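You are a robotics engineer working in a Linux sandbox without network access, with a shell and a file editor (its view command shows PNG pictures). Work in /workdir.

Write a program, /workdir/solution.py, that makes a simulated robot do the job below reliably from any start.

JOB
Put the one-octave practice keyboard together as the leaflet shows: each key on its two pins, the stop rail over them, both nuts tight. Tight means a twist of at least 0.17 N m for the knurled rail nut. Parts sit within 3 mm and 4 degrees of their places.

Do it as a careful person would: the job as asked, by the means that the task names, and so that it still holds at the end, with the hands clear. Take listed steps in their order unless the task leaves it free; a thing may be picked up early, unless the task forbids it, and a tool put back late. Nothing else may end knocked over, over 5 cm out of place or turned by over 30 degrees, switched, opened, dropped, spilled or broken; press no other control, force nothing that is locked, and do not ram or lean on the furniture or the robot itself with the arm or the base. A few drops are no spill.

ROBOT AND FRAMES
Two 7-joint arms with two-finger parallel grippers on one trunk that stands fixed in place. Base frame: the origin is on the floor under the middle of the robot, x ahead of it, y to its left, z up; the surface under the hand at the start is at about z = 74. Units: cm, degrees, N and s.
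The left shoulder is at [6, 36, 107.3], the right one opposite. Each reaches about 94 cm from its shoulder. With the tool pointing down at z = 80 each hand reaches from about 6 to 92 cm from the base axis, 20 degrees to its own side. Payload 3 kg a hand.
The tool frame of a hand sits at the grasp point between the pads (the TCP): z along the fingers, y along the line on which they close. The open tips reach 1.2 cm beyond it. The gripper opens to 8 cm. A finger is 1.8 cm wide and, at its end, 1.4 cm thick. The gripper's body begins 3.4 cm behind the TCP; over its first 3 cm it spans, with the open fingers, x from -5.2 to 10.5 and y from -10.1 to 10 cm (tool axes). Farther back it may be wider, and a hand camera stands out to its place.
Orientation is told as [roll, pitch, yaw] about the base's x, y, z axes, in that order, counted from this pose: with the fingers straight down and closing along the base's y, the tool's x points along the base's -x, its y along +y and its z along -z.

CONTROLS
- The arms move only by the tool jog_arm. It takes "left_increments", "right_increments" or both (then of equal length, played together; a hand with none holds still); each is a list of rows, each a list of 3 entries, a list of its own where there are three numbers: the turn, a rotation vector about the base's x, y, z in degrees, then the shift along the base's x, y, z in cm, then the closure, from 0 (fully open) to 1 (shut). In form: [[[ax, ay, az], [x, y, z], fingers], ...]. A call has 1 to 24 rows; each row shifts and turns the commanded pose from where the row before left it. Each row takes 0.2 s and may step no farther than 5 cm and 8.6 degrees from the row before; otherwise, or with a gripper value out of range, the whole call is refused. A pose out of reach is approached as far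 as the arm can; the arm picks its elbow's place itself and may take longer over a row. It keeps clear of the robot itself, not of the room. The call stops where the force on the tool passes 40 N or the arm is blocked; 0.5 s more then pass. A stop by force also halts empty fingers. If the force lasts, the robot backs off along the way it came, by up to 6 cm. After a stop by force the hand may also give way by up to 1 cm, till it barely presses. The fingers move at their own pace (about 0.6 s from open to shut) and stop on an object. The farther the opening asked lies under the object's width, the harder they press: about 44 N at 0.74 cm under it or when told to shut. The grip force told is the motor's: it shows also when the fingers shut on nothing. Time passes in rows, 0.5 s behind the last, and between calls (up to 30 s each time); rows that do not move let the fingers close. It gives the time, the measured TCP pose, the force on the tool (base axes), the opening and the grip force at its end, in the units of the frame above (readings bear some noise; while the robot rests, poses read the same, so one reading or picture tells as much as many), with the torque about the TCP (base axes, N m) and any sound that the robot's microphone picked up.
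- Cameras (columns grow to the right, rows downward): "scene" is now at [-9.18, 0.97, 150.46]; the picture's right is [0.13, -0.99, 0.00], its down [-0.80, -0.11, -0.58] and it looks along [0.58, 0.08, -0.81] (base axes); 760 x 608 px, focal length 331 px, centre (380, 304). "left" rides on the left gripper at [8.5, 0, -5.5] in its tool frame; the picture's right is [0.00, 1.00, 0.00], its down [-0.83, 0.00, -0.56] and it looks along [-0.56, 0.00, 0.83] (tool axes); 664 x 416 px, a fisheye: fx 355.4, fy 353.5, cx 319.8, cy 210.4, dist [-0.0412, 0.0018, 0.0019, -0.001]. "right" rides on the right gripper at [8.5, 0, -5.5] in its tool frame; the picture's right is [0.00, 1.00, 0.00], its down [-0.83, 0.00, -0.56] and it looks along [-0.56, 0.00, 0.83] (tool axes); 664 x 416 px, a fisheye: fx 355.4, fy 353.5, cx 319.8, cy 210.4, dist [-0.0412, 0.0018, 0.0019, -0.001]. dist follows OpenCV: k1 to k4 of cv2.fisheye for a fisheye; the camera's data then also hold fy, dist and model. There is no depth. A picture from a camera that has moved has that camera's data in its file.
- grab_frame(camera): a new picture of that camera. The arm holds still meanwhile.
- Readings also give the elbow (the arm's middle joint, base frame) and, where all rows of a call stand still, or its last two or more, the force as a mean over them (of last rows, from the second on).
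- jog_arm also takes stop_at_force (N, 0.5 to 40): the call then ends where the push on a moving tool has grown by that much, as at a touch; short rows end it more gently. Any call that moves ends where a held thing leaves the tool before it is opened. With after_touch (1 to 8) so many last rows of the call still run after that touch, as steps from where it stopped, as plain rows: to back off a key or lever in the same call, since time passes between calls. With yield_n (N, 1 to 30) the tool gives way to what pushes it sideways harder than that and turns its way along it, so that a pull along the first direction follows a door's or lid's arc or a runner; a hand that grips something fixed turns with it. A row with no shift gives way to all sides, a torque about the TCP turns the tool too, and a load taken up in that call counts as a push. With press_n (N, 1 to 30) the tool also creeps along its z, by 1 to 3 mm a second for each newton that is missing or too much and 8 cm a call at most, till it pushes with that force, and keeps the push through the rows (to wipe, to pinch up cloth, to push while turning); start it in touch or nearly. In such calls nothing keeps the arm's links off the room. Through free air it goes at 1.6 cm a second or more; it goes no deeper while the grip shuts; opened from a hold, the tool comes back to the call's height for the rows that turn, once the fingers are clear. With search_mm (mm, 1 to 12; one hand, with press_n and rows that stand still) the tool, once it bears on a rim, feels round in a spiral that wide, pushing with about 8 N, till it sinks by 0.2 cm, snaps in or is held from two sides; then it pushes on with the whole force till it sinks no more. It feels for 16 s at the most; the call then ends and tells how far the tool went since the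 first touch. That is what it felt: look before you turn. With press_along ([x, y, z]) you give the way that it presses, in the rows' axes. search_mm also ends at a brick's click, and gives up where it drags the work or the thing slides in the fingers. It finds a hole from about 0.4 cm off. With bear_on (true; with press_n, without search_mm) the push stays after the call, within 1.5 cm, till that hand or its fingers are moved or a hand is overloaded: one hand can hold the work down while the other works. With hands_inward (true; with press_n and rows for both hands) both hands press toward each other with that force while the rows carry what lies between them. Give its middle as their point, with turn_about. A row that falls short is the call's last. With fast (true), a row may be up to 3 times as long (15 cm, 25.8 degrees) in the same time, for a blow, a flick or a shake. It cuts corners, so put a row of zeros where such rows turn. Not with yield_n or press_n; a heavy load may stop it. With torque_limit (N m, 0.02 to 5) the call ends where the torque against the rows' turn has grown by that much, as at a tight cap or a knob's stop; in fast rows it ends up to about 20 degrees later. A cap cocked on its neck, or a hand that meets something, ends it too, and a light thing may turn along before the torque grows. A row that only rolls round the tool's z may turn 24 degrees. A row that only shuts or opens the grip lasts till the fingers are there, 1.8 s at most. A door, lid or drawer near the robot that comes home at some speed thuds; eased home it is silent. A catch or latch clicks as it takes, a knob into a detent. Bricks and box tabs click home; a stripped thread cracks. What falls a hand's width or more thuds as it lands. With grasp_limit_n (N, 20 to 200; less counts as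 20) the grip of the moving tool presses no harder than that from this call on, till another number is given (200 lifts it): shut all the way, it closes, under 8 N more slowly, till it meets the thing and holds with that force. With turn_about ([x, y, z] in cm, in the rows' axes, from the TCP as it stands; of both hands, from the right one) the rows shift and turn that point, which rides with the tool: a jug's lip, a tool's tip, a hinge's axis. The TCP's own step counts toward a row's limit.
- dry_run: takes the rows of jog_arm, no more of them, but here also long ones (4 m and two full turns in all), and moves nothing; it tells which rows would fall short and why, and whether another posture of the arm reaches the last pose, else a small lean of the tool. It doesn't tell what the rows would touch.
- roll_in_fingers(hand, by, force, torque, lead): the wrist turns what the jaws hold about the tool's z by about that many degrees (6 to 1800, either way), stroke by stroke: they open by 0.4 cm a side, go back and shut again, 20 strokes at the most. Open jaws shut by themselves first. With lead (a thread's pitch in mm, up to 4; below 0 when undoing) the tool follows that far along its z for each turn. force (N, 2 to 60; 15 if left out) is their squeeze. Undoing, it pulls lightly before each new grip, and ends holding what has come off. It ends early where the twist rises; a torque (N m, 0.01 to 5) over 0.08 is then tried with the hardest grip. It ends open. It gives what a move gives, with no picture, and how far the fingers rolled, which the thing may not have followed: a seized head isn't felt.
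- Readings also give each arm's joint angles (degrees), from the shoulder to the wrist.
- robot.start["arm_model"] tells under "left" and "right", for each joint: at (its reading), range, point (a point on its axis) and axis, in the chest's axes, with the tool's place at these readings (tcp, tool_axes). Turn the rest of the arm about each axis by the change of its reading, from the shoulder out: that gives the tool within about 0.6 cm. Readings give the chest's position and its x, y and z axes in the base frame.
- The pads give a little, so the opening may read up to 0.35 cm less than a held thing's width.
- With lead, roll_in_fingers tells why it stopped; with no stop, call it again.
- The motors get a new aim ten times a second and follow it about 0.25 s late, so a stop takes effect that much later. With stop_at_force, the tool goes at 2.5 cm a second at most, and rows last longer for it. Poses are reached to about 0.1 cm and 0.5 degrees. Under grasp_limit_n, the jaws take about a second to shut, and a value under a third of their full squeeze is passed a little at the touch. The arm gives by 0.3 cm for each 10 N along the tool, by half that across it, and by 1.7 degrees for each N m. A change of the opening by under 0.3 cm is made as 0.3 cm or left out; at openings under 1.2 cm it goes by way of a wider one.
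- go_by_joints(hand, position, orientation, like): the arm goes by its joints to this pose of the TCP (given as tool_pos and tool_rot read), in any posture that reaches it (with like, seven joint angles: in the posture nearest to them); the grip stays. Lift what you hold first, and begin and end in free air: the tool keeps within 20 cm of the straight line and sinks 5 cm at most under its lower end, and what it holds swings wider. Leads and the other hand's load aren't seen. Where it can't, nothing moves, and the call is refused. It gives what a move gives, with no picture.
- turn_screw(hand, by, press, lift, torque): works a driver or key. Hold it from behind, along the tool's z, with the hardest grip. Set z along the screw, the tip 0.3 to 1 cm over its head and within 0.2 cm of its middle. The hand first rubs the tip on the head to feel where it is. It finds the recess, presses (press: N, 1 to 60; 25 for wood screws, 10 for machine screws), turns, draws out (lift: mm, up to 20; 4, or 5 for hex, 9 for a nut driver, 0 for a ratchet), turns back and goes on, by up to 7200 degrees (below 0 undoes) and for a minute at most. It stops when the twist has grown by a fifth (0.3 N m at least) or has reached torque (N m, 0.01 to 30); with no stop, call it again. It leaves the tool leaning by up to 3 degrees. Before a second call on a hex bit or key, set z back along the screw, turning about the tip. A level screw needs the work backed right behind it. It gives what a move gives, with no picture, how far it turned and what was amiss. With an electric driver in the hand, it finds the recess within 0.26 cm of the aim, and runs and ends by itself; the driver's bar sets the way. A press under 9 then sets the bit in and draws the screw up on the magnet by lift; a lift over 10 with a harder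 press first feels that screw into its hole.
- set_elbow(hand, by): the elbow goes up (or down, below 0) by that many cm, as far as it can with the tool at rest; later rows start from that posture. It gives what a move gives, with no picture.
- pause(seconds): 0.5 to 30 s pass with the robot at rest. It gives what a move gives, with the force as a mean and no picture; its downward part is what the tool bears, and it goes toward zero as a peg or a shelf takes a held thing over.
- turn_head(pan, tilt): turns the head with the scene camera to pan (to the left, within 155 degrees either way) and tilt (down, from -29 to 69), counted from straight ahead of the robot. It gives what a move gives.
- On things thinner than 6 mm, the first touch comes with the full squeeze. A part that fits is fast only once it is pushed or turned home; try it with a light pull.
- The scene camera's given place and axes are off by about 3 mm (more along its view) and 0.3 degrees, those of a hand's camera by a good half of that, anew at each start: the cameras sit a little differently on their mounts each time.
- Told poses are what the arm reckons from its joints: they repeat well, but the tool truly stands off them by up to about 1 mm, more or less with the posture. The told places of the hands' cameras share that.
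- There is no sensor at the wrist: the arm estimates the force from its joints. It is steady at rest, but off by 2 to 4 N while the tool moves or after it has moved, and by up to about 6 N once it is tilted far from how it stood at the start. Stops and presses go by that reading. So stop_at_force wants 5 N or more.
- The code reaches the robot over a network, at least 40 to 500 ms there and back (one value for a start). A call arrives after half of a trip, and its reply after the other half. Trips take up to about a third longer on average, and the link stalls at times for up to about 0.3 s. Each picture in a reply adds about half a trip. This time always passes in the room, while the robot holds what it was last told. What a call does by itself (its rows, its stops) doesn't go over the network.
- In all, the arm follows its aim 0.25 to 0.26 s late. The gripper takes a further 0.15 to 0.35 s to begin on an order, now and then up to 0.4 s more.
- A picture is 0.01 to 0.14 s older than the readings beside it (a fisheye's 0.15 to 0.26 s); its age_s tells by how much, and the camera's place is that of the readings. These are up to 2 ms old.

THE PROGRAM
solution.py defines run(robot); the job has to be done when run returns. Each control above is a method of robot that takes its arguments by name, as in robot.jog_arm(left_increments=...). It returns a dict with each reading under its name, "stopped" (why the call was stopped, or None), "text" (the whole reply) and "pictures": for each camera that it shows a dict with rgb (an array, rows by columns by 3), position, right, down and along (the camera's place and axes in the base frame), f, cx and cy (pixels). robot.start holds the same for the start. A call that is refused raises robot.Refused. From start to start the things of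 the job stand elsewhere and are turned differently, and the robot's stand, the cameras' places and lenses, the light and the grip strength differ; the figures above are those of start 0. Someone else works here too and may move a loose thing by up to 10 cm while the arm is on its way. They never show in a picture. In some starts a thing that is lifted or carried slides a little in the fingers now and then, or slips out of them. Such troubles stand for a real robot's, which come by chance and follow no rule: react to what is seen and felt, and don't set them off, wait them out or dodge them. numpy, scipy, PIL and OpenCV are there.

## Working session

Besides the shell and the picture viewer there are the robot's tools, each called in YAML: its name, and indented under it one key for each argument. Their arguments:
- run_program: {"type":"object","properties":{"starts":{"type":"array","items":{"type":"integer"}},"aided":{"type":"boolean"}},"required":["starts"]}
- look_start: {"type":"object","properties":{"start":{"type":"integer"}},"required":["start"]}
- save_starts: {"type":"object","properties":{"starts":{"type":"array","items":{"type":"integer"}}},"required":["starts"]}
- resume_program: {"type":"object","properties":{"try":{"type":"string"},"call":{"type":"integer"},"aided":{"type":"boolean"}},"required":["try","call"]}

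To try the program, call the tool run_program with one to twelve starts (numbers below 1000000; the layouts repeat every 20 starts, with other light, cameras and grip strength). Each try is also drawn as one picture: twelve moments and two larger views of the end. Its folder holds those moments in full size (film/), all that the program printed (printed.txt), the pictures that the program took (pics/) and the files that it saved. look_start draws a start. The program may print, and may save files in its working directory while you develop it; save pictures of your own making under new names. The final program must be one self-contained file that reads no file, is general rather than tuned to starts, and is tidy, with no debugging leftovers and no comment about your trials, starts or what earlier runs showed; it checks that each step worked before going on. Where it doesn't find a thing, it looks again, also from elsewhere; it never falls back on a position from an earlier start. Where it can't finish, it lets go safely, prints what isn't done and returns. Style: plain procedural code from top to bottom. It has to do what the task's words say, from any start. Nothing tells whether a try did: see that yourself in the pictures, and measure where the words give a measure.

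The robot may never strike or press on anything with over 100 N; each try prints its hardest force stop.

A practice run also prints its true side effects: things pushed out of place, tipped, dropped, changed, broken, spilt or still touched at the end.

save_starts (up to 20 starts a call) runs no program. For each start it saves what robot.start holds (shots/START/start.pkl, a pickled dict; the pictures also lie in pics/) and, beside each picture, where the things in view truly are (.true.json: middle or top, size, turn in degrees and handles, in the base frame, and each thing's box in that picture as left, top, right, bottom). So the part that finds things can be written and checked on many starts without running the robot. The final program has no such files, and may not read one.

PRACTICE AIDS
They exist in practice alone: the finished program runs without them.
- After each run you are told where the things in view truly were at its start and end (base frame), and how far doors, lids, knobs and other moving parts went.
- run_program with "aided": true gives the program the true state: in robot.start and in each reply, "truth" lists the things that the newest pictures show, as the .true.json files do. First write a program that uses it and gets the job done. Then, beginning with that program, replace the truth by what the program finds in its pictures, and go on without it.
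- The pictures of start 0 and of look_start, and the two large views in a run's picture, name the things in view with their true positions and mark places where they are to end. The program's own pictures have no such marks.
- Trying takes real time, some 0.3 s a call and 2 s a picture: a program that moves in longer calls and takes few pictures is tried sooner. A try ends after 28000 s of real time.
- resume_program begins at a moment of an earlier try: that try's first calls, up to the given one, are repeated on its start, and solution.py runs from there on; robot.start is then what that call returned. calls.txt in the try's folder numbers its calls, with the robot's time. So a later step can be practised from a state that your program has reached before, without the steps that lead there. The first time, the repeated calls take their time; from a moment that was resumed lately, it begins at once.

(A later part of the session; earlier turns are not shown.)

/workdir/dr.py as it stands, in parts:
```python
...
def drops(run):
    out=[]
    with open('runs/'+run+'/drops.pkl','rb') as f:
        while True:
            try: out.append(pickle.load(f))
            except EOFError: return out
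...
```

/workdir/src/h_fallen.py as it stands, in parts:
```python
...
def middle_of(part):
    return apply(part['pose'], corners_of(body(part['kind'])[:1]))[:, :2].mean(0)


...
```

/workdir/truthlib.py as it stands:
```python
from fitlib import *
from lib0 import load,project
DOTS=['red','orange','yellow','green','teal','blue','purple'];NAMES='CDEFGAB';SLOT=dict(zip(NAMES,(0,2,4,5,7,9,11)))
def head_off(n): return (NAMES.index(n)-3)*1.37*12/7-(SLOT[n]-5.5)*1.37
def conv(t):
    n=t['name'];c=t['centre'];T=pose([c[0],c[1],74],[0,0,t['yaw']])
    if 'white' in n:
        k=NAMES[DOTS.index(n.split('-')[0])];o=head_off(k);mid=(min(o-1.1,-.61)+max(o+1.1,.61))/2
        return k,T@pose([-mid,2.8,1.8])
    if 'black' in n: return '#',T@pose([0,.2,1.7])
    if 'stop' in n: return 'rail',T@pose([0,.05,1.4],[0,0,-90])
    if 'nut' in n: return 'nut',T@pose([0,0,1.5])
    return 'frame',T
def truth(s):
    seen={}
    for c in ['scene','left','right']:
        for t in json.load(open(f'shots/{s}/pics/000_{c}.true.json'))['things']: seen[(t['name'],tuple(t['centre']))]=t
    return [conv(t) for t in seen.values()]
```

```bash
cd /workdir && cat src/g_steps.py
```

```text
# ---------------------------------------------------------------- looking the table over

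SURVEY_ROUNDS = (
    (((46, 20, 117), 30), ((48, 44, 117), 28), ((62, 46, 117), 16), ((60, 19, 117), 14)),
    (((40, 8, 114), 34), ((40, 34, 112), 34), ((54, 56, 112), 24), ((66, 34, 114), 22), ((58, 4, 116), 22)),
)


def survey(wanted):
    """Finds the frame, the leaflet and the loose parts; looks from elsewhere while any is missing."""
    views = []
    for places in SURVEY_ROUNDS:
        for hand in SIDE:
            take_turn(hand)
            state['opening'][hand] = OPEN
            for (x, y, z), pitch in places:
                travel(hand, camera_at(hand, (x, y * SIDE[hand], z), 0, pitch))
                views.append(look(hand))
        found = read_table(views, wanted)
        note('survey', [part['kind'] for part in found['parts']], 'frame' in found, 'leaflet' in found)
        state.update(found)
        if len(found['parts']) == len(wanted) and 'frame' in found and 'leaflet' in state:
            break
    if 'frame' not in found or 'leaflet' not in state:
        raise Trouble('the frame or the leaflet is not to be seen')
    find_frame([best_view([view for view in views if view['hand'] == hand], state['frame'], outline('frame')[::9, :3])
                for hand in SIDE], sure=False)


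def find_frame(views, sure=True):
    """Follows the frame in pictures; the pose it gives also holds the arm's own small errors."""
    T, quality = fit('frame', views, state['frame'], (0.15, 0.15, 0.05, 0.06, 0.06, 0.4), 5, covers=seated())
    note('  frame q%.2f' % quality, difference(state['frame'], T))
    if not sure or quality < 0.55 or (np.abs(difference(state['frame'], T)[[0, 1, 5]]) > (0.25, 0.25, 0.45)).any():
        wide = fit('frame', views, state['frame'], (1, 1, 0.05, 0.06, 0.06, 3), 20, covers=seated())
        note('  frame wide q%.2f' % wide[1], difference(state['frame'], wide[0]))
        if wide[1] > quality - 0.05:
            T, quality = wide
    if quality < 0.35:
        raise Trouble('the frame is not where it was')
    state['frame'] = lying('frame', *T[:2, 3], yaw_of(T))
    return T


def calibrate(hand):
    """Works out how the hand's camera sits on its mount, from views of the frame in several turns."""
    state['opening'][hand] = OPEN
    centre = state['frame'][:3, 3]
    poses = [camera_at(hand, centre + (-4, 0, 32), 0, 30)]
    poses += [hand_pose(centre + (0, 0, 15), -turn * SIDE[hand]) for turn in (0, 60, 120, 180)]
    views = []
    for T in poses:
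        travel(hand, within_reach(hand, T))
        views.append(look(hand))
    frame = state['frame']

    def place(x, i):
        return inv(views[i]['told'] @ nudge(x[3:9]) @ nudge(x[9 + 6 * i:])) @ frame @ pose((*x[:2], 0), (0, 0, x[2]))

    spread = [0.5, 0.5, 1.5] + [0.2, 0.2, 0.3, 0.2, 0.2, 0.2] + [0.04, 0.04, 0.04, 0.05, 0.05, 0.05] * len(views)
    x, quality = adjust('frame', views, place, spread, (14, 10, 7, 5, 4, 3, 2, 2), seated())
    note('mount', hand, x[:9], quality)
    if quality < 0.5:
        raise Trouble('the frame is not where it was')
    state['mount'][hand] = nudge(x[3:9])
    state['frame'] = frame @ pose((*x[:2], 0), (0, 0, x[2]))
    state['calibrated'].add(hand)


def get_ready(hand):
    take_turn(hand)
    if hand not in state['calibrated']:
        calibrate(hand)


# ---------------------------------------------------------------- picking up

def find_again(view, part, reach):
    """Brings a loose part's pose up to date; tells whether the view shows it about where it was."""
    covers = [(near['kind'], near['pose']) for near in state['parts'] if near is not part]
    covers += [('frame', state['frame'])] + seated()
    if isinstance(part['kind'], Fallen):
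        T, quality = fit(part['kind'], [view], part['pose'], (0.15, 0.15, 0.08, 0.3, 2, 0.4), 7, covers=covers)
        note('  close', part['kind'], 'q%.2f' % quality, difference(part['pose'], T))
        if quality > 0.3:
            part['pose'] = T
        return quality > 0.3
    T, quality = fit_lying(part['kind'], view, part['pose'], reach, covers)
    note('  close', part['kind'], 'q%.2f' % quality, difference(part['pose'], T))
    if quality > 0.55:
        part['pose'] = lying(part['kind'], *T[:2, 3], yaw_of(part['pose'] if part['kind'] == 'nut' else T))
    return quality > 0.55


def look_closely(hand, part, grip):
    """Looks at the part and its neighbours from just above it."""
    at = part['pose'] @ grip_pose(dict(grip, roll=0))
    state['opening'][hand] = OPEN
    travel(hand, raised(at, 9))
    view = look(hand)
    if not find_again(view, part, 14):
        raise Trouble(f"the {part['kind']} is not where it was")
    for near in state['parts']:
        if near is not part and clearance(body(near['kind']), near['pose'], top_points(part['kind'], part['pose'])) < 3:
            find_again(view, near, 7)


def pick(hand, part, grip):
    """Takes the part and lifts it; gives the load, with its pose in the tool's axes."""
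    kind, at = part['kind'], part['pose'] @ grip_pose(grip)
    state['opening'][hand] = grip['opening']
    travel(hand, backed(at, 6))
    if not move(hand, backed(at, 2.4), step=0.5, touch=10):
        raise Trouble(f'the fingers met something on the way to the {kind}')
    if not find_again(look(hand), part, 10) or norm((part['pose'] @ grip_pose(grip) - at)[:3, 3]) > 0.5:
        raise Trouble(f'the {kind} has been moved')
    at = part['pose'] @ grip_pose(grip)
    if not move(hand, backed(at, 1.6), at, step=0.45, touch=8):
        raise Trouble(f'the fingers met something on the way to the {kind}')
    note('  at', difference(at, tool(hand)))
    held = inv(tool(hand)) @ at @ inv(grip_pose(grip, False))
    load = dict(kind=kind, grip=grip, held=pose((0, -held[1, 3], 0)) @ held, taken_from=part['pose'])
    set_fingers(hand, 0)
    note('  gap', gap(hand))
    if abs(gap(hand) - WIDTH[kind]) > 0.3:
        set_fingers(hand, max(gap(hand) + 0.6, grip['opening']))
        raise Trouble(f'the fingers missed the {kind}')
    state['parts'] = [loose for loose in state['parts'] if loose is not part]
    state['load'] = load
    move(hand, raised(tool(hand), 2), step=1)
    lifted = part['pose'] @ grip_pose(grip, False)
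    move(hand, raised(tool(hand), 4), raised(lifted, TRAVEL_HEIGHT - lifted[2, 3]), step=3)
    measure_load(look(hand), load)
    return load


def measure_load(view, load):
    """Brings the load's pose in the fingers up to date, as it may have slid."""
    kind = load['kind']
    if view['gap'] < WIDTH[kind] - 0.4:
        raise Trouble(f'the {name_of(kind)} slipped out')
    if isinstance(kind, Fallen):
        return tool_in(view) @ load['held']
    free = (0.4, 0.1, 0.15, 0.5, 0.5 if kind == 'nut' else 2, 0.5)
    tries = [(0, 0, (0.05, 0.03, 0.03, 0.2, 0.3, 0.1), 3)] if 'quality' in load else []
    tries += [(0, 0, free, 7)]
    pitches = (0,) if kind == 'nut' else (0, 5, -5, 10, -10, 16, -16, 23, -23)
    tries += [(shift, pitch, free, 14) for pitch in pitches for shift in (0, 0.7, -0.7, 1.5, -1.5, 2.5, -2.5)]
    for shift, pitch, spread, reach in tries:
        T, quality = fit(kind, [view], tool_in(view), spread, reach, pose((shift, 0, 0), (0, pitch, 0)) @ load['held'])
        held = inv(tool_in(view)) @ T
        note('  held q%.2f' % quality, difference(np.eye(4), held @ inv(load['held'])))
        if quality > 0.58:
            load.update(held=held, quality=quality)
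            view['load'] = [(kind, T)]
            return T
    raise Trouble(f'the {kind} is not to be made out in the fingers')


def let_go(hand, load):
    set_fingers(hand, gap(hand) + 0.6)
    state['load'] = None
    move(hand, backed(tool(hand), 4), raised(backed(tool(hand), 4), 3), step=2)


def put_down(hand, load, rest):
    """Lays the load on the table."""
    travel(hand, raised(rest @ inv(load['held']), 9), load)
    measure_load(look(hand), load)
    at = rest @ inv(load['held'])
    move(hand, raised(at, 1.5), step=2)
    move(hand, raised(at, -0.1), step=0.3, touch=6)
    let_go(hand, load)
    state['parts'].append({'kind': load['kind'], 'pose': rest})


# ---------------------------------------------------------------- setting a part in its place

ASIDE = [(x, y, 0) for y, x in np.vstack([ring(0, 2), ring(0.09, 6)[[0, 3, 1, 4, 2, 5]], ring(0.17, 6)])]


def marks(kind):
    """The points of a part that have to meet pins or studs."""
    if kind == 'nut':
        return np.array([(0, 0, -1.5)])
    if kind == 'rail':
        return np.array([(0, -STUD_X, -1.4), (0, STUD_X, -1.4)])
    return np.array([(0, 0, -HEIGHT[kind]), (0, -8.8 if kind == 'black' else -13.3, -HEIGHT[kind])])


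def release_pose(load, seat):
    """The part's pose in the frame's axes when the fingers have to let go, short of its neighbours.

    A key goes in nose down, so that it is on both its pins by then.
    """
    kind = load['kind']
    if kind == 'nut':
        return raised(seat, 0.55)
    tips = apply(inv(load['held']), [(x, y, TIP) for x in (-0.9, 0.9) for y in (-2.3, 2.3)])
    if kind == 'rail':
        return raised(seat, max(0.0, 6.35 - apply(seat, tips)[:, 2].min()))
    tilt = 0.0
    for _ in range(8):
        T = seat @ pose((0, 0, -1.3), (tilt, 0, 0)) @ pose((0, 0, 1.3))
        T = raised(T, 5.35 - apply(T, tips)[:, 2].min())
        tilt = np.clip(tilt + 3 * (apply(T, marks(kind))[1, 2] - 3.45), 0, 6)
    return T


def misfit(kind, T, goal):
    """For each mark of a part at T, how far it is from where it is at the goal: across, along, up."""
    return (apply(T, marks(kind)) - apply(goal, marks(kind))) @ goal[:3, :3]


def line_up(hand, load, goal):
    """Corrects the arm until the load's marks stand over the goal's."""
    for attempt in range(8):
        error = misfit(load['kind'], tool(hand) @ load['held'], goal)
        note('   line', error.ravel())
        if (np.abs(error) < np.array((0.035, 0.05, 0.12)) * (1 + 0.1 * attempt)).all():
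            return
        share = 1.0 if np.abs(error).max() > 0.15 else 0.6
        move(hand, tool(hand) @ nudge(share * difference(tool(hand), goal @ inv(load['held']))))


def feel_down(hand, load, start, end):
    """Lines the load up at the start and lowers it gently; tells whether it reached the end."""
    line_up(hand, load, start)
    move(hand, end @ inv(start) @ tool(hand), step=0.25, touch=6)
    error = misfit(load['kind'], measure_load(look(hand), load), end)
    note('  in', error.ravel(), state['reply'][hand + '_wrist_force'])
    return (np.abs(error) < (0.25, 0.3, 0.45 if load['kind'] == 'nut' else 0.25)).all()


def sight(hand, load):
    """A picture in which the load has been measured."""
    view = look(hand)
    measure_load(view, load)
    return view


def lower_onto_pins(hand, load, seat):
    """Lowers a key onto its pins or a nut onto its stud, and tries a little aside where it catches."""
    over, short = (2.0, 1.2) if load['kind'] == 'nut' else (5.4, 2.15)
    travel(hand, state['frame'] @ raised(release_pose(load, seat), over) @ inv(load['held']), load)
    for aside in ASIDE:
        goal = find_frame([sight(hand, load)]) @ release_pose(load, seat)
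        move(hand, raised(goal, over) @ inv(load['held']), raised(goal, short) @ inv(load['held']), step=1.5)
        goal = find_frame([sight(hand, load)]) @ pose(aside) @ release_pose(load, seat)
        if feel_down(hand, load, raised(goal, short), goal):
            return
        move(hand, raised(tool(hand), over - (tool(hand) @ load['held'] - goal)[2, 3]), step=1.5)
    raise Trouble(f"the {load['kind']} does not go into its place")


def lower_rail(hand, load, seat):
    """Threads the rail onto the stud under the camera, then lets its far end down onto the other."""
    on_studs, views = raised(seat, STUD_TOP - CHEEK_TOP), []
    for beside in (2.5, -2.5):
        travel(hand, state['frame'] @ on_studs @ pose((beside, 0, 1.3)) @ inv(load['held']), load)
        views.append(sight(hand, load))
    frame = find_frame(views)
    end = np.sign(apply(inv(load['held']), state['lens'][hand][:3, 3])[1])
    hole = pose((0, end * STUD_X, -1.4))

    def tipped(near, far, aside, swing=0.0):
        turn = np.degrees(np.array([end * (near - far), 0, swing]) / (2 * STUD_X))
        return frame @ pose(aside) @ on_studs @ hole @ pose((0, 0, near), turn) @ inv(hole)

    for aside in ASIDE:
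        if feel_down(hand, load, tipped(0.4, 1.3, aside), tipped(-0.5, 0.4, aside)):
            break
        move(hand, raised(tool(hand), 0.5))
    else:
        raise Trouble('the rail does not go onto the first stud')
    for swing in (0, 0.12, -0.12, 0, 0.24, -0.24, 0.36, -0.36):
        if feel_down(hand, load, tipped(-0.5, 0.4, aside, swing), tipped(-0.7, -0.6, aside, swing)):
            drop = (tool(hand) @ load['held'] - frame @ release_pose(load, seat))[2, 3]
            move(hand, raised(tool(hand), -drop), step=0.25, touch=8)
            note('  down', misfit('rail', tool(hand) @ load['held'], frame @ seat).ravel())
            return
    raise Trouble('the rail does not go onto the second stud')


def find_in_place(hand, kind, seat, grip):
    """Looks for the part at its seat, from more than one side if need be; gives its pose or None."""
    first = {'black': -1.5, 'rail': -3.5, 'nut': 0}.get(kind, -8) if grip['spin'] > 0 or kind == 'nut' else 3
    state['opening'][hand] = OPEN
    seen = None
    for along, beside, height in ((first, 0, 8), (first - 2, 2.5, 10), (first + 2, -2.5, 7)):
        at = state['frame'] @ seat @ grip_pose(dict(grip, along=along, roll=0))
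        travel(hand, raised(at @ pose((0, beside, 0)), height))
        view = look(hand)
        goal = find_frame([dict(view, load=[(kind, state['frame'] @ seat)])]) @ seat
        T, quality = fit(kind, [view], goal, (0.15, 0.2, 0.3, 1.0, 0.3, 0.6), 10)
        note('  seat q%.2f' % quality, misfit(kind, T, goal).ravel())
        if quality > 0.55:
            seen = misfit(kind, T, goal)
            if is_home(seen):
                break
    return seen


def is_home(error):
    return error is not None and (np.abs(error) < (0.25, 0.3, 0.35)).all()


def tighten(hand, seat):
    """Runs the nut down its stud until it bears on the rail and has taken the twist twice.

    Where the pads slip before that twist is reached, it asks for less, but always more than the job does.
    """
    twist, twisted, down = TWIST, 0, False
    for _ in range(12):
        reply = call('roll_in_fingers', hand=hand, by=360 if down else 720, force=15, torque=twist, lead=THREAD_MM)
        note('  roll', reply['stopped'], reply['fingers rolled'], reply['strokes'], reply[hand + '_joint angles'][6], apply(inv(state['frame'] @ seat), tool(hand)[:3, 3]), twist, reply['time'])
        state['load'], state['opening'][hand] = None, gap(hand)
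        if 'twist' in (reply['stopped'] or ''):
            twisted += 1
        elif down and reply['fingers rolled'] > 300:
            twist = max(twist - 0.02, LEAST_TWIST)
        under = pose((*tool(hand)[:2, 3], TABLE + seat[2, 3] + 0.3))
        T, quality = fit('nut', [look(hand)], under, (0.1, 0.1, 0.4, 0.1, 0.1, 0.1), 14)
        note('  nut q%.2f' % quality, difference(state['frame'] @ seat, T))
        if quality < 0.5:
            raise Trouble('the nut is not on its stud')
        down = T[2, 3] < TABLE + seat[2, 3] + 0.16
        if twisted >= (2 if down else 4):
            move(hand, raised(tool(hand), 4))
            return
        move(hand, hand_pose(T[:3, 3] + (0, 0, TIP - 0.95), yaw_of(tool(hand) @ DOWN)), step=0.4, touch=10)
    raise Trouble('the nut does not get tight')
```

```bash
cd /workdir && cat src/h_fallen.py src/i_job.py; cat tmp/dbg.py; cat tmp/droplib.py; cat tmp/test.py; cat t15.py; cat mkdrop.py mkres.py; cat sl.sh
```

```text
# ---------------------------------------------------------------- finding a part that has fallen

SWEEP_STEP, SWEEP_CELLS = 0.25, 177
SWEEP_LEVELS = np.arange(0, 9.3, 0.3)


def look_around(hand, centre):
    """Pictures of a place from above and from all round."""
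    state['opening'][hand] = OPEN
    views = []
    for dx, dy in np.vstack([ring(11, 6), (0, 0)]):
        T = camera_at(hand, (centre[0] + dx, centre[1] + dy, TABLE + 31), 0, min(34, 31 + 1.2 * dx))
        travel(hand, within_reach(hand, T))
        views.append(look(hand))
    return views


def known_heights(cells):
    """How high the things that are known stand above each cell."""
    heights = np.zeros(len(cells))
    things = [(body(kind), T) for kind, T in seated() + [(part['kind'], part['pose']) for part in state['parts']]]
    things += [(body('frame') + [((-9, -14, 0), (9, 14, KEY_BED))], state['frame']),
               ([((-22, -0.5, 0), (22, 40, 30))], state['leaflet'])]
    for boxes, T in things:
        for box in boxes:
            corners = apply(T, corners_of([box]))
            heights = np.maximum(heights, within(cells, corners[:, :2], -0.1) * (corners[:, 2].max() - TABLE))
    return heights


def colours_by_level(views, cells, known):
    """At each level over each cell: the mean tint, how much the views differ, and how many show it."""
    sums = np.zeros((len(SWEEP_LEVELS), *known.shape, 7), np.float32)
    layers = [np.dstack([cells, np.full(known.shape, TABLE + level)]) for level in SWEEP_LEVELS]
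    for view in views:
        camera, picture = inv(eye_of(view)), tints(cv2.GaussianBlur(view['rgb'], (0, 0), 0.8)) * np.float32((1, 3, 3))
        clear = np.all([in_sight(view, apply(camera, layer.reshape(-1, 3))) for layer in layers[::15]], 0)
        clear, hidden = clear.reshape(known.shape), np.zeros(picture.shape[:2], np.float32)
        for i in reversed(range(len(layers))):
            uv = pixels(view, apply(camera, layers[i]))
            tint, seen = sample(picture, uv), sample(cv2.dilate(hidden, np.ones((5, 5))), uv) < 0.5
            sums[i] += seen * clear[..., None] * np.dstack([tint, tint ** 2, np.ones(known.shape)])
            columns, rows = np.rint(uv[(known > SWEEP_LEVELS[i] + 0.2) & clear]).astype(int).T
            hidden[np.clip(rows, 0, len(hidden) - 1), np.clip(columns, 0, hidden.shape[1] - 1)] = 1
    means = sums[..., :6] / (sums[..., 6:] + 1e-6)
    return means[..., :3], np.sqrt(np.maximum(means[..., 3:] - means[..., :3] ** 2, 0)).sum(3), sums[..., 6]


def surplus(views, cells, known):
    """For each level and cell, how much better the views agree there than on what is known to lie below."""
    tint, discord, count = colours_by_level(views, cells, known)
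    above, redness = SWEEP_LEVELS[:, None, None] - known, tint[..., 1]
    redness = redness - np.percentile(redness[0][(known == 0) & (count[0] > 0)], 20)
    discord += (above < 0.35) * (known == 0) * np.clip(redness - 0.15, 0, 0.5)
    share = gaussian_filter(np.float32(count > 2), (0, 1.6, 1.6))
    discord = gaussian_filter(discord * (count > 2), (0, 1.6, 1.6)) / (share + 1e-6)
    explained = np.where((above < 0.35) & (share > 0.4), discord, 9).min(0)
    gain = (explained - discord) / (explained + discord + 0.1)
    on_table = within(cells.reshape(-1, 2), state['table'], 0.5).reshape(known.shape)
    return np.where((explained < 9) & (share > 0.4) & on_table, np.where(above > 0.85, gain, -0.15), 0)


def likely_bars(views, cells, known, length):
    """The straight bars of this length that gather the most surplus, each as a pose on its upper face."""
    scale, origin = np.array([SWEEP_STEP, SWEEP_STEP, SWEEP_LEVELS[1]]), np.r_[cells[0, 0], TABLE]
    gain, random, bars = surplus(views, cells, known).transpose(1, 2, 0).copy(), np.random.default_rng(0), []
    steps, span = np.arange(-length, length, 0.5), int(length / 0.5)
    while len(bars) < 3 and (gain > 0.1).sum() > 200:
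        peaks = np.argwhere((gain > 0.1) & (gain >= maximum_filter(gain, (1, 1, 5))))
        odds = gain[tuple(peaks.T)] ** 2
        first, second = peaks[random.choice(len(peaks), (2, 12000), p=odds / odds.sum())] * scale
        way = (second - first) / (norm(second - first, axis=1)[:, None] + 1e-6)
        points = first[:, None] + steps[:, None] * way[:, None]
        sums = np.cumsum(map_coordinates(gain, (points / scale).transpose(2, 0, 1), order=1, cval=-0.05), axis=1)
        totals = (sums[:, span:] - sums[:, :-span]) * ((np.abs(way[:, 2]) < 0.4) & way.any(1))[:, None]
        i, j = np.unravel_index(totals.argmax(), totals.shape)
        heading, slope = np.degrees([np.arctan2(-way[i, 0], way[i, 1]), np.arcsin(way[i, 2])])
        bars.append(pose(origin + points[i, j + span // 2], (0, 0, heading)) @ pose(turn=(slope, 0, 0)))
        note('  bar %.2f' % (totals[i, j] / span), bars[-1][:3, 3], way[i])
        used = apply(bars[-1], [(x, y, 0) for x, y in spots((-1.6, 1.6), (-length / 2 - 2, length / 2 + 2))])
        gain[within(cells.reshape(-1, 2), used[:, :2], 0).reshape(known.shape)] = 0
    return bars


def likely_nuts(views, cells, known):
    """The places where a dark spot in a brassy ring shows at a nut's height above what is known."""
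    tint, _, count = colours_by_level(views, cells, known)
    support = cv2.dilate(known, np.ones((3, 3)))
    level = np.abs(SWEEP_LEVELS[:, None, None] - support - HEIGHT['nut']).argmin(0)
    tint, count = tint[(level, *np.indices(known.shape))], count[(level, *np.indices(known.shape))]
    around = np.array([np.roll(tint, np.rint(spot / SWEEP_STEP).astype(int), (0, 1)) for spot in ring(0.75, 12)])
    warmth = np.percentile(around[..., 1] - around[..., 2], 20, axis=0) - np.median((tint[..., 1] - tint[..., 2])[count > 2])
    score = np.maximum(warmth + 0.3, 0) * (np.percentile(around[..., 0], 20, axis=0) - tint[..., 0]) * (count > 2)
    peaks = np.argwhere((score >= maximum_filter(score, 9)) & (score > 0.02))
    return [pose((*cells[i, j], TABLE + support[i, j] + HEIGHT['nut']))
            for i, j in sorted(peaks, key=lambda peak: -score[tuple(peak)])[:8]]


def patches(kind):
    """Groups of points on a key, each with whether bare wood shows there. The first group always is."""
    def grid(*ranges):
        return np.array(list(itertools.product(*ranges)))

    flanks, front, back = (-0.61, 0.61), (-7.5, -6, -5, -4), (-2, 1.5, 3, 4.5, 5.5)
    top = grid((0,), front, (0,))
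    if kind == 'black':
        top = np.vstack([top + (0, 0, 1.1), grid((-0.52, 0.52), front, (0.55,))])
    return [(np.vstack([grid(flanks, back, (-0.9,)), grid((0,), back, (0, -1.8))]), True), (top, False),
            (grid(flanks, front, (-0.9,)), True), (grid((0,), front, (-1.8,)), True),
            (grid(flanks, (6.8, 8.1, 9.4), (-0.9,)), False)]


def likeness(fallen, T, views):
    """How well the colours in the views agree with a part that lies so, from 0 to 1."""
    if fallen.kind in ('nut', 'rail'):
        return 1
    shares = []
    for points, wood in patches(fallen.kind):
        outward = np.where(np.abs(points[:, :1]) > 0.5, (1, 0, 0), (0, 0, 1)) * np.sign(points + (0, 0, 0.9))
        warmth = []
        for view in views:
            camera = inv(eye_of(view)) @ T @ rolled(fallen)
            to_eye = inv(camera)[:3, 3] - points
            seen = in_sight(view, apply(camera, points)) & ((to_eye * outward).sum(1) > 0.25 * norm(to_eye, axis=1))
            tint = tints(sample(view['rgb'], pixels(view, apply(camera, points))))[seen]
            warmth += list(tint[:, 1] - tint[:, 2])
        if not shares:
            limit = np.percentile(warmth + [0], 70) - 0.2
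        shares.append((np.sum((np.array(warmth) > limit) == wood) + 2) / (len(warmth) + 2))
    return np.prod(shares) ** 0.5


def best_lie(views, centre, names):
    """Of all the ways that one of these parts can lie about the centre, the one that suits the views best."""
    cells = centre + (np.indices((SWEEP_CELLS, SWEEP_CELLS)).transpose(1, 2, 0) - SWEEP_CELLS // 2) * SWEEP_STEP
    known, lies = known_heights(cells.reshape(-1, 2)).reshape(cells.shape[:2]), {}

    def consider(kind, middle, spread, reach):
        ys = corners_of(body(kind))[:, 1]
        inner = pose((0, -(ys.min() + ys.max()) / 2, 0))
        T, quality = fit(kind, views, middle, spread, reach, inner)
        score = quality * likeness(kind, T, views) * (T[2, 2] > 0.6)
        if score > lies.get(kind, [0])[0]:
            lies[kind] = score, kind, T, T @ inv(inner)

    def ranking():
        return sorted(lies.values(), key=lambda lie: -lie[0])

    free, random = np.array((0.6, 1, 0.5, 2, 10, 3)), np.random.default_rng(0)
    for name in sorted(set(names) - {'nut'}):
        for bar in likely_bars(views, cells, known, np.ptp(corners_of(body(name))[:, 1])):
            for shift, way, quarters in itertools.product((0, 2, -2, 4, -4), (0, 180), (0, 1, -1, 2)):
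                consider(Fallen(name, quarters), bar @ pose((0, shift, 0), (0, 0, way)), free, 14)
            if any(lie[0] > 0.55 for lie in ranking() if lie[1].kind == name):
                break
    for _ in range(12):
        for _, kind, _, middle in ranking()[:3]:
            consider(kind, middle @ nudge(random.normal(0, free * (0.5, 0.7, 0.5, 0.5, 1.2, 0.4))), free, 10)
    for T, quarters in itertools.product(likely_nuts(views, cells, known) if 'nut' in names else [], (0, 2)):
        unsure = 0.005 if T[2, 3] < TABLE + 2 else 0.1
        consider(Fallen('nut', quarters), T, (0.3, 0.3, unsure, 20 * unsure, 20 * unsure, 0.1), 7)
    note('  lies', [(k, round(float(q), 2)) for q, k, _, _ in ranking()[:4]])
    if not lies or ranking()[0][0] < 0.45:
        return None
    _, kind, T, _ = ranking()[0]
    note('  lie', kind, T[:3, 3], round(yaw_of(T)), T[2, :3])
    if kind.quarters == 0 and np.abs(apply(T, corners_of(body(kind)[:1]))[::2, 2] - TABLE).max() < 0.6:
        return {'kind': kind.kind, 'pose': lying(kind.kind, *T[:2, 3], yaw_of(T))}
    return {'kind': kind, 'pose': T}


def middle_of(part):
    return apply(part['pose'], corners_of(body(part['kind'])[:1]))[:, :2].mean(0)


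def missing(wanted):
    found = collections.Counter(name_of(part['kind']) for part in state['parts'])
    return list(collections.Counter(wanted) - found)


def find_fallen(wanted, before):
    """Looks again at whatever has changed since a mishap, and round the places where parts were last seen."""
    def changed(part, others):
        return not any(other['kind'] == part['kind'] and not other.get('doubt')
                       and norm(middle_of(other) - middle_of(part)) < 0.8 for other in others)

    lost = [part for part in before if part.get('doubt') or changed(part, state['parts'])]
    if not missing(wanted) and not any(part.get('doubt') or isinstance(part['kind'], Fallen) for part in lost):
        return
    new = [part for part in state['parts'] if changed(part, before)]
    state['parts'] = [part for part in state['parts'] if not changed(part, before)]
    places = [(part, (0, 0)) for part in new]
    places += [(part, offset) for offset in ((0, 0), (11, 0), (-11, 0), (0, 15), (0, -15)) for part in lost]
    for part, offset in places:
        if name_of(part['kind']) in missing(wanted):
            centre = middle_of(part) + offset
            hand = 'left' if centre[1] > 0 else 'right'
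            get_ready(hand)
            views = look_around(hand, centre)
            while missing(wanted) and (lie := best_lie(views, centre, missing(wanted))):
                state['parts'].append(lie)
            if any(offset) and not set(missing(wanted)) - {part['kind'] for part in new}:
                break
    for part in new:
        if part['kind'] in missing(wanted):
            state['parts'].append(part)


# ---------------------------------------------------------------- turning a fallen part over

MEETING = (50, 0, 98)


def hand_over(giver, load):
    """Lets the other hand take the part by its top, and gives that hand and its load."""
    taker, fallen = 'left' if giver == 'right' else 'right', load['kind']
    kind, spin = fallen.kind, load['grip']['spin']
    lean = pose(MEETING, (-45 * SIDE[giver] * abs(fallen.quarters), 0, 0)) @ inv(pose(MEETING))
    grip = dict(along=load['grip']['along'] - 15, spin=spin, roll=0, pitch=0, depth=min(1.3, HEIGHT[kind] - 0.35), opening=4)
    if kind == 'nut':
        grip.update(along=0, spin=90 - spin, depth=0.95)
    level = pose(MEETING, (0, 0, -spin)) @ inv(load['held'])
    travel(giver, level, load)
    move(giver, lean @ level)
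    T = tool(giver) @ load['held'] @ rolled(fallen)
    waiting = hand_pose(np.add(MEETING, (0, 30 * SIDE[taker], 4)))
    state['opening'][taker] = grip['opening']
    travel(taker, waiting)
    move(taker, backed(T @ grip_pose(grip), 16), backed(T @ grip_pose(grip), 4), step=2)
    seen, quality = fit(kind, [look(taker)], T, (0.2, 0.2, 0.2, 1, 1, 1), 10)
    note('  handed q%.2f' % quality, difference(T, seen))
    T = seen if quality > 0.5 else T
    taken = move(taker, backed(T @ grip_pose(grip), 2.5), T @ grip_pose(grip), step=0.45, touch=10)
    if taken:
        set_fingers(taker, 0)
        taken = abs(gap(taker) - WIDTH[kind]) < 0.3
    if taken:
        load = dict(kind=kind, grip=grip, held=inv(grip_pose(grip)), taken_from=lying(kind, *middle_of({'kind': fallen, 'pose': load['taken_from']}), yaw_of(load['taken_from'])))
        state['hand'], state['load'] = taker, load
    keeper, other = (taker, giver) if taken else (giver, taker)
    set_fingers(other, 4)
    move(other, backed(tool(other), 4), backed(tool(other), 16), hand_pose(np.add(MEETING, (0, 30 * SIDE[other], 4))), step=2)
    park(other)
    move(keeper, hand_pose(tool(keeper)[:3, 3]))
    if not taken:
        raise Trouble(f'the {kind} was not handed over')
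    return taker, load


def lay_aside(hand, load):
    """Puts the load down on a free place that the hand can reach."""
    points = obstacles()
    for rest in resting_places(load['kind'], points):
        if grip_penalty(hand, dict(load['grip'], roll=0), rest, points) < 3:
            load['taken_from'] = rest
            return put_down(hand, load, rest)
    raise Trouble('there is no free place on the table')


# ---------------------------------------------------------------- the job

STEPS = [('C', 0), ('D', 2), ('E', 4), ('black', 1), ('black', 3), ('F', 5), ('G', 7), ('A', 9), ('B', 11),
         ('black', 6), ('black', 8), ('black', 10), ('rail', 0), ('nut', -1), ('nut', 1)]


def take_stock():
    """Finds all that is still to be fitted, however it lies."""
    wanted, before = [kind for kind, _ in STEPS[len(state['fitted']):]], state['parts'] + state['lost']
    state['lost'] = before
    survey(wanted)
    find_fallen(wanted, before)
    state['lost'] = [dict(part, doubt=True) for part in before if name_of(part['kind']) in missing(wanted)]
    state['surveyed'] = True


def fetch(kind, where):
    """Picks a part up with a grip that can bring it to its seat; gives the hand and its load."""
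    for _ in range(8):
        if not state['surveyed']:
            take_stock()
        plan = make_plan(kind, where)
        hand, part = plan['hand'], plan['part']
        note(part['kind'], where, hand, {k: round(float(v), 2) for k, v in plan['grip'].items() if v}, plan['rest'] is not None, state['reply']['time'])
        get_ready(hand)
        state['target'] = part
        look_closely(hand, part, plan['grip'])
        grip = best_grip(hand, part['kind'], part['pose'], obstacles(part), plan['allowed'])[1]
        if not grip:
            continue
        note('  grip', {k: round(float(v), 2) for k, v in grip.items() if v})
        load = pick(hand, part, grip)
        if plan['rest'] is not None:
            put_down(hand, load, plan['rest'])
        elif isinstance(part['kind'], Fallen):
            lay_aside(*hand_over(hand, load))
        else:
            return hand, load
        if isinstance(part['kind'], Fallen):
            state['parts'][-1]['doubt'], state['surveyed'] = True, False
    raise Trouble(f'no way to take the {kind}')


def take_up_again(kind):
    """Tells whether an earlier attempt has left the part in its place. Round a nut the fingers are set anew."""
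    hand, seat, grip = state['placing']
    take_turn(hand)
    error = find_in_place(hand, kind, seat, grip)
    if kind != 'nut' or error is None:
        return is_home(error)
    at = raised(state['frame'] @ seat @ grip_pose(grip), error[0, 2])
    state['opening'][hand] = grip['opening']
    travel(hand, raised(at, 3))
    return move(hand, at, step=0.4, touch=8)


def install(kind, where):
    """One step of the leaflet."""
    if not (state['placing'] and take_up_again(kind)):
        state['placing'] = None
        hand, load = fetch(kind, where)
        seat = seat_for(hand, kind, where, load['grip'])
        state['placing'] = hand, seat, load['grip']
        (lower_rail if kind == 'rail' else lower_onto_pins)(hand, load, seat)
        if kind != 'nut':
            let_go(hand, load)
    hand, seat, grip = state['placing']
    if kind == 'nut':
        tighten(hand, seat)
    if not is_home(find_in_place(hand, kind, seat, grip)):
        raise Trouble(f'the {kind} is not seated')
    state['fitted'].append((kind, seat))
    state['placing'] = None


def clear_hand():
    """Lays what the working hand holds back on the table, or notes where it was lost, and draws the hand away."""
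    hand, load = state['hand'], state['load']
    if load and gap(hand) > 0.5:
        move(hand, raised(tool(hand), 3), step=1)
        travel(hand, raised(load['taken_from'] @ inv(load['held']), 8), load)
        move(hand, raised(tool(hand), -8.2), step=0.4, touch=6)
        let_go(hand, load)
        state['parts'].append({'kind': load['kind'], 'pose': load['taken_from']})
        state['placing'] = None
    elif load:
        state['lost'].append({'kind': load['kind'], 'pose': tool(hand) @ load['held'], 'doubt': True})
    state['load'] = None
    if tool(hand)[2, 3] < TRAVEL_HEIGHT:
        move(hand, backed(tool(hand), 5), step=2)


def assemble():
    """Takes the steps in order; after a mishap it looks the table over anew and tries again."""
    failures = 0
    while len(state['fitted']) < len(STEPS) and failures < 6:
        try:
            if failures:
                clear_hand()
            install(*STEPS[len(state['fitted'])])
            failures = 0
        except (Trouble, state['robot'].Refused) as trouble:
            print('Trying again:', trouble)
            note('TROUBLE', trouble, state['reply']['time'])
            state['target']['doubt'] = failures > 0
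            failures, state['surveyed'] = failures + 1, False


def run(robot):
    state.clear()
    state.update(robot=robot, reply=robot.start, hand='left', load=None, placing=None, target={},
                 fitted=[], parts=[], lost=[], surveyed=False, calibrated=set(),
                 opening={hand: OPEN for hand in SIDE}, mount={hand: np.eye(4) for hand in SIDE})
    state['lens'] = {hand: inv(tool(hand)) @ camera_pose(robot.start['pictures'][hand]) for hand in SIDE}
    assemble()
    try:
        clear_hand()
        for hand in SIDE:
            park(hand)
    except (Trouble, robot.Refused) as trouble:
        print('The hands are not clear:', trouble)
    for kind, where in STEPS[len(state['fitted']):]:
        print('Not done:', kind, where)
np.set_printoptions(precision=2,suppress=True,linewidth=200)
import os as _os
_log=open('log.txt','w')
def note(*a): print(*a,file=_log,flush=True)
_look=look
_n=[0]
def look(hand):
    v=_look(hand);_n[0]+=1;note('  [pic %d]'%_n[0]);return v
import pickle as _pk,io as _io,types as _ty,sys as _sy
_m=_ty.ModuleType('fallenmod');_m.Fallen=Fallen;_sy.modules['fallenmod']=_m;Fallen.__module__='fallenmod'
_fits=open('fits.pkl','wb')
def look(hand):
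    v=_look(hand);_n[0]+=1;v['n']=_n[0];note('  [pic %d]'%_n[0]);return v
_fit=fit
def fit(kind,views,base,spread,reach,inner=np.eye(4),covers=()):
    T,q=_fit(kind,views,base,spread,reach,inner,covers)
    for view in (views if len(views)<3 else []): _pk.dump(dict(n=view['n'],kind=kind,T=T,q=q,covers=list(covers)+view['load'],gap=view['gap'],mount=dict(state['mount']),lens=state['lens'],base=base,spread=spread,reach=reach,inner=inner,fitted=list(state['fitted']),frame=state.get('frame')),_fits);_fits.flush()
    return T,q

_states=open('states.pkl','wb')
_install=install
def install(kind,where):
    _pk.dump({k:v for k,v in state.items() if k not in ('robot','reply')}|{'time':state['reply']['time']},_states);_states.flush()
    _install(kind,where)

_take_stock=take_stock
def take_stock():
    _take_stock();note('STOCK',[(p['kind'],middle_of(p).round()) for p in state['parts']],state['reply']['time'])
    _pk.dump({k:v for k,v in state.items() if k not in ('robot','reply')}|{'time':state['reply']['time']},_states);_states.flush()
_arounds=open('drops.pkl','wb')
_best_lie=best_lie
def best_lie(views,centre,names):
    _pk.dump(dict(names=names,centre=centre,ns=[v['n'] for v in views],state={k:v for k,v in state.items() if k not in ('robot','reply')}),_arounds);_arounds.flush()
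    return _best_lie(views,centre,names)

_drops=open('drops.pkl','wb')
def drop(kind,where,xy,yaw,z,roll=0,pitch=0,near=None):
    keep=[]
    if near is not None:
        best=min((p for p in state['parts'] if p['kind']==kind),key=lambda p:norm(p['pose'][:2,3]-near))
        for p in state['parts']:
            if p['kind']==kind and p is not best: p['kind']='white';keep.append(p)
    plan=make_plan(kind,where);hand,part=plan['hand'],plan['part']
    for p in keep: p['kind']=kind
    take_turn(hand);look_closely(hand,part,plan['grip'])
    grip=best_grip(hand,kind,part['pose'],obstacles(part),lambda g:True)[1]
    load=pick(hand,part,grip)
    T=pose((*xy,TABLE+z),(0,0,yaw))@pose(turn=(pitch,0,0))@pose(turn=(0,roll,0))
    travel(hand,raised(T,3)@inv(load['held']),load);move(hand,T@inv(load['held']))
    at=tool(hand)@load['held']
    set_fingers(hand,4);state['load']=None
    move(hand,raised(tool(hand),6))
    return hand,at
def record(hand,kind,at):
    V=look_around(hand,at[:3,3]-3*at[:3,1]*(kind not in('rail','nut')))
    _pk.dump(dict(kind=kind,at=at,ns=[v['n'] for v in V],state={k:v for k,v in state.items() if k not in ('robot','reply')}),_drops);_drops.flush()
def test():
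    try: install('A',9)
    except (Trouble,state['robot'].Refused) as t: print(t);note('TROUBLE',t)
from dr import *
import dev
# t15.py run indices: rerun best_lie on recorded searches
run=sys.argv[1];D=drops(run);sel=[int(a) for a in sys.argv[2:]] or range(len(D))
dev.note=lambda *a: print(*a) if 'lie' in a[0] or (len(sel)<3 and 'bar' in a[0]) else 0
for j in sel:
    d=D[j];V=setup(run,d);t=time.time();print('#',j,d['ns'][-1],d['names'],d['centre'].round())
    p=best_lie(V,d['centre'],d['names']);print('  %.0fs'%(time.time()-t))
from dr import *
import base64,subprocess
# mkdrop.py run [files]: resume after the last recorded drop, with all dropped parts as lost
D=drops(sys.argv[1]);st=D[-1]['state']
st.update(lost=[dict(kind=d['kind'],pose=d['at'],doubt=True) for d in D],surveyed=False,target={},load=None,placing=None)
open('tmp/resume.py','w').write("""
import base64 as _b
def run(robot):
    state.clear();state.update(_pk.loads(_b.b64decode(%r)));state.update(robot=robot,reply=robot.start)
    call('pause',seconds=.5)
    test()
"""%base64.b64encode(pickle.dumps(st)))
subprocess.run(['python','mk.py','tmp/dbg.py','tmp/resume.py']+sys.argv[2:])
from dev import *
import base64,subprocess
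# mkres.py run time [test.py]: builds a solution that resumes with the state saved at that time
run='runs/'+sys.argv[1];t=float(sys.argv[2]);S=[]
if os.path.exists(run+'/states.pkl'):
    with open(run+'/states.pkl','rb') as f:
        while True:
            try:S.append(pickle.load(f))
            except EOFError:break
    st=min(S,key=lambda s:abs(s['time']-t));t=st['time']
else:
    f=[f for f in fits(run) if len(f['fitted'])==12][0]
    st=dict(fitted=f['fitted'],mount=f['mount'],lens=f['lens'],parts=[],load=None,calibrated={'left','right'},hand='right',opening={h:8. for h in SIDE})
st={'lost':[],'surveyed':True,'target':{}}|st
calls=[l.split() for l in open(run+'/calls.txt') if l[0].isdigit()]
print('call',min(calls,key=lambda c:abs(float(c[1])-t)))
open('tmp/resume.py','w').write("""
import base64 as _b
def run(robot):
    state.clear();state.update(_pk.loads(_b.b64decode(%r)));state.update(robot=robot,reply=robot.start)
    call('pause',seconds=.5)
    test()
def test():
    assemble();clear_hand()
    for hand in SIDE: park(hand)
"""%base64.b64encode(pickle.dumps(st)))
subprocess.run(['python','mk.py','tmp/dbg.py','tmp/resume.py']+sys.argv[3:])
# short log: sl.sh run [grep -v pattern]
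awk '/\[pic/{p=$2;next} {print p,$0}' runs/$1/log.txt | grep -v -E "   found|    lean|  bar |   line|ELBOW|${2:-zzzz}" | sed -e "s/Fallen(kind=/F(/g; s/quarters=//g; s/array//g; s/  */ /g; s/'//g" | cut -c1-${W:-230}
```

```bash
cd /workdir && cat dr.py dev.py ov.py t12.py; python - <<'E'
from dr import *
D=drops('025_start29')
for j,d in enumerate(D): print(j,d['ns'][0],d['ns'][-1],d['names'],d['centre'].round(),[(p['kind'],middle_of(p).round()) for p in d['state']['parts'] if isinstance(p['kind'],Fallen)])
E
```

```text
from dev import *
def drops(run):
    out=[]
    with open('runs/'+run+'/drops.pkl','rb') as f:
        while True:
            try: out.append(pickle.load(f))
            except EOFError: return out
def setup(run,d):
    state.update(d['state']);P=pics('runs/'+run);return [lv(P[n]) for n in d['ns']]
def bgr(v,g=.7): return (255*(v['rgb'][...,::-1]/255)**g).astype(np.uint8)
if __name__=='__main__':
    ims=[]
    for d in drops(sys.argv[1]):
        V=setup(sys.argv[1],d)
        ims.append(np.hstack([cv2.resize(bgr(V[i])[20:400,130:530],None,fx=1.1,fy=1.1) for i in (6,1,4)]))
    cv2.imwrite('tmp/m.png',np.vstack(ims[:int(sys.argv[2]) if len(sys.argv)>2 else 9]))
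import sys,glob,json,pickle,time,os
sys.path.insert(0,'/workdir')
import numpy as np,cv2
def build(extra=()):
    fs=sorted(glob.glob('/workdir/src/[a-y]_*.py'))+list(extra)
    return ''.join(open(f).read() for f in fs)
exec(compile(build(),'built','exec'))
import types as _ty
_m=_ty.ModuleType('fallenmod');_m.Fallen=Fallen;sys.modules['fallenmod']=_m;Fallen.__module__='fallenmod'
from lib0 import load
from truthlib import truth
np.set_printoptions(precision=2,suppress=True,linewidth=170)
_d=pickle.load(open('/workdir/shots/0/start.pkl','rb'))
def _tool(r,h):
    T=np.eye(4);T[:3,:3]=Rotation.from_euler('xyz',r[h+'_tool_rot'],degrees=True).as_matrix();T[:3,3]=r[h+'_tool_pos'];return T@DOWN
state['mount']={h:np.eye(4) for h in SIDE}
state['lens']={h:inv(_tool(_d,h))@camera_pose(_d['pictures'][h]) for h in SIDE}
def lv(f,gap=8):
    f=f[:-4] if f.endswith('.png') else f
    v=make_view(load(f),f.split('_')[-1],gap);v['name']=f;return v
def survey_views(d): return [lv(f) for f in sorted(glob.glob(d+'/pics/0*_*t.png')) if '000_' not in f][:8]
def note(*a): pass
ORDER=[('C',0),('D',2),('E',4),('black',1),('black',3),('F',5),('G',7),('A',9),('B',11),('black',6),('black',8),('black',10),('rail',0),('nut',-1),('nut',1)]
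state['fitted']=[]
def fits(run):
    out=[]
    with open(run+'/fits.pkl','rb') as f:
        while True:
            try: out.append(pickle.load(f))
            except EOFError: return out
def pics(run): return [None]+[f for f in sorted(glob.glob(run+'/pics/*_*t.png'),key=lambda f:int(os.path.basename(f).split('_')[0])) if '/000_' not in f]
def fview(run,f):
    state['fitted']=f['fitted'];state['mount']=f['mount'];state['lens']=f['lens'];return lv(pics(run)[f['n']],f['gap'])
def overlay(v,items,sc=2,gamma=.7):
    im=cv2.resize((255*(v['rgb'][...,::-1]/255)**gamma).astype(np.uint8),None,fx=sc,fy=sc,interpolation=cv2.INTER_CUBIC)
    for kind,Tw,covers in items:
        T=inv(eye_of(v))@Tw;e=seen_edges(v,outline(kind),T,kind,covers)
        if len(e)==0: continue
        f,n,c=find_edges(v,e,T,2);uv=pixels(v,apply(T,e[:,:3]));m=((uv-f)*n).sum(1)
        for p,mm,cc in zip(uv,m,c):
            cv2.circle(im,tuple(np.rint(((p+.5)*sc-.5)*16).astype(int)),20,(0,255,0) if cc>2 and abs(mm)<1.3 else (0,0,255) if cc>2 else (255,128,0),-1,cv2.LINE_AA,4)
    return im
from dev import *
# ov.py run scale n...
run='runs/'+sys.argv[1];sc=float(sys.argv[2]);F=fits(run);ims=[]
for n in map(int,sys.argv[3:]):
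    fs=[f for f in F if f['n']==n]
    if fs:
        best={}
        for f in fs:
            k=f['kind'] if n>8 else id(f)
            if k not in best or f['q']>best[k]['q']:best[k]=f
        v=fview(run,fs[0]);im=overlay(v,[(f['kind'],f['T'],f['covers']) for f in best.values()],sc)
    else: im=overlay(lv(pics(run)[n]),[],sc)
    cv2.putText(im,str(n),(5,20),0,.7,(0,255,255),2);ims.append(im)
c=1 if sc>1.4 else 2 if sc>.8 else 3
while len(ims)%c: ims.append(0*ims[0])
cv2.imwrite('tmp/m.png',np.vstack([np.hstack(ims[i:i+c]) for i in range(0,len(ims),c)]))
from dr import *
import dev
dev.note=lambda *a: print(*a) if 'lie' in a[0] else 0
run=sys.argv[1];ims=[];sel=[int(a) for a in sys.argv[2:]];prev=[]
for j,d in enumerate(drops(run)):
    V=setup(run,d);k=d['kind'];c=middle_of({'kind':k,'pose':d['at']});t=time.time()
    if len(state['table'].shape)==3: state['table']=np.array([(27,-71),(27,58),(99,58),(99,-71)]);state['parts']=state['parts']+prev
    p=best_lie(V,c,[k]);print(j,k,p and p['kind'],'%.1fs'%(time.time()-t))
    if p: prev.append(p)
    if j in sel: ims.append(np.hstack([overlay(V[i],[(p['kind'],p['pose'],[])] if p else [],1.2)[20:480,160:600] for i in (6,1,4)]))
if ims: cv2.imwrite('tmp/m.png',np.vstack(ims))
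0 19 25 ['A', 'B', 'black', 'rail', 'nut'] [50. 48.] []
1 19 25 ['B', 'black', 'rail', 'nut'] [50. 48.] []
2 26 32 ['B', 'black', 'rail', 'nut'] [48. 24.] []
3 26 32 ['B', 'black', 'nut'] [48. 24.] []
4 33 39 ['B', 'black', 'nut'] [ 48. -48.] []
5 33 39 ['B', 'black'] [ 48. -48.] [(Fallen(kind='nut', quarters=2), array([ 48., -48.]))]
6 40 46 ['B', 'black'] [50. -5.] [(Fallen(kind='nut', quarters=2), array([ 48., -48.]))]
7 47 53 ['B', 'black'] [ 50. -28.] [(Fallen(kind='nut', quarters=2), array([ 48., -48.]))]
8 47 53 ['black'] [ 50. -28.] [(Fallen(kind='nut', quarters=2), array([ 48., -48.])), (Fallen(kind='B', quarters=-1), array([ 49., -27.]))]
9 54 60 ['black'] [61. -5.] [(Fallen(kind='nut', quarters=2), array([ 48., -48.])), (Fallen(kind='B', quarters=-1), array([ 49., -27.]))]
10 61 67 ['black'] [39. -5.] [(Fallen(kind='nut', quarters=2), array([ 48., -48.])), (Fallen(kind='B', quarters=-1), array([ 49., -27.]))]
11 91 97 ['B', 'black', 'nut'] [51. 15.] []
12 91 97 ['B', 'nut'] [51. 15.] [(Fallen(kind='black', quarters=0), array([51., 15.]))]
13 98 104 ['B', 'nut'] [ 48. -48.] [(Fallen(kind='black', quarters=0), array([51., 15.]))]
14 98 104 ['B'] [ 48. -48.] [(Fallen(kind='black', quarters=0), array([51., 15.])), (Fallen(kind='nut', quarters=2), array([ 48., -48.]))]
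15 105 111 ['B'] [ 49. -27.] [(Fallen(kind='black', quarters=0), array([51., 15.])), (Fallen(kind='nut', quarters=2), array([ 48., -48.]))]
16 112 118 ['B'] [ 60. -27.] [(Fallen(kind='black', quarters=0), array([51., 15.])), (Fallen(kind='nut', quarters=2), array([ 48., -48.]))]
17 119 125 ['B'] [ 38. -27.] [(Fallen(kind='black', quarters=0), array([51., 15.])), (Fallen(kind='nut', quarters=2), array([ 48., -48.]))]
18 126 132 ['B'] [ 49. -12.] [(Fallen(kind='black', quarters=0), array([51., 15.])), (Fallen(kind='nut', quarters=2), array([ 48., -48.]))]
19 133 139 ['B'] [ 49. -42.] [(Fallen(kind='black', quarters=0), array([51., 15.])), (Fallen(kind='nut', quarters=2), array([ 48., -48.]))]
20 162 168 ['B', 'black', 'nut'] [51.  9.] []
21 162 168 ['B', 'nut'] [51.  9.] [(Fallen(kind='black', quarters=2), array([51.,  9.]))]
22 169 175 ['B', 'nut'] [ 48. -48.] [(Fallen(kind='black', quarters=2), array([51.,  9.]))]
23 169 175 ['B'] [ 48. -48.] [(Fallen(kind='black', quarters=2), array([51.,  9.])), (Fallen(kind='nut', quarters=2), array([ 48., -48.]))]
24 176 182 ['B'] [ 49. -27.] [(Fallen(kind='black', quarters=2), array([51.,  9.])), (Fallen(kind='nut', quarters=2), array([ 48., -48.]))]
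25 183 189 ['B'] [ 60. -27.] [(Fallen(kind='black', quarters=2), array([51.,  9.])), (Fallen(kind='nut', quarters=2), array([ 48., -48.]))]
26 190 196 ['B'] [ 38. -27.] [(Fallen(kind='black', quarters=2), array([51.,  9.])), (Fallen(kind='nut', quarters=2), array([ 48., -48.]))]
27 197 203 ['B'] [ 49. -12.] [(Fallen(kind='black', quarters=2), array([51.,  9.])), (Fallen(kind='nut', quarters=2), array([ 48., -48.]))]
28 204 210 ['B'] [ 49. -42.] [(Fallen(kind='black', quarters=2), array([51.,  9.])), (Fallen(kind='nut', quarters=2), array([ 48., -48.]))]
```

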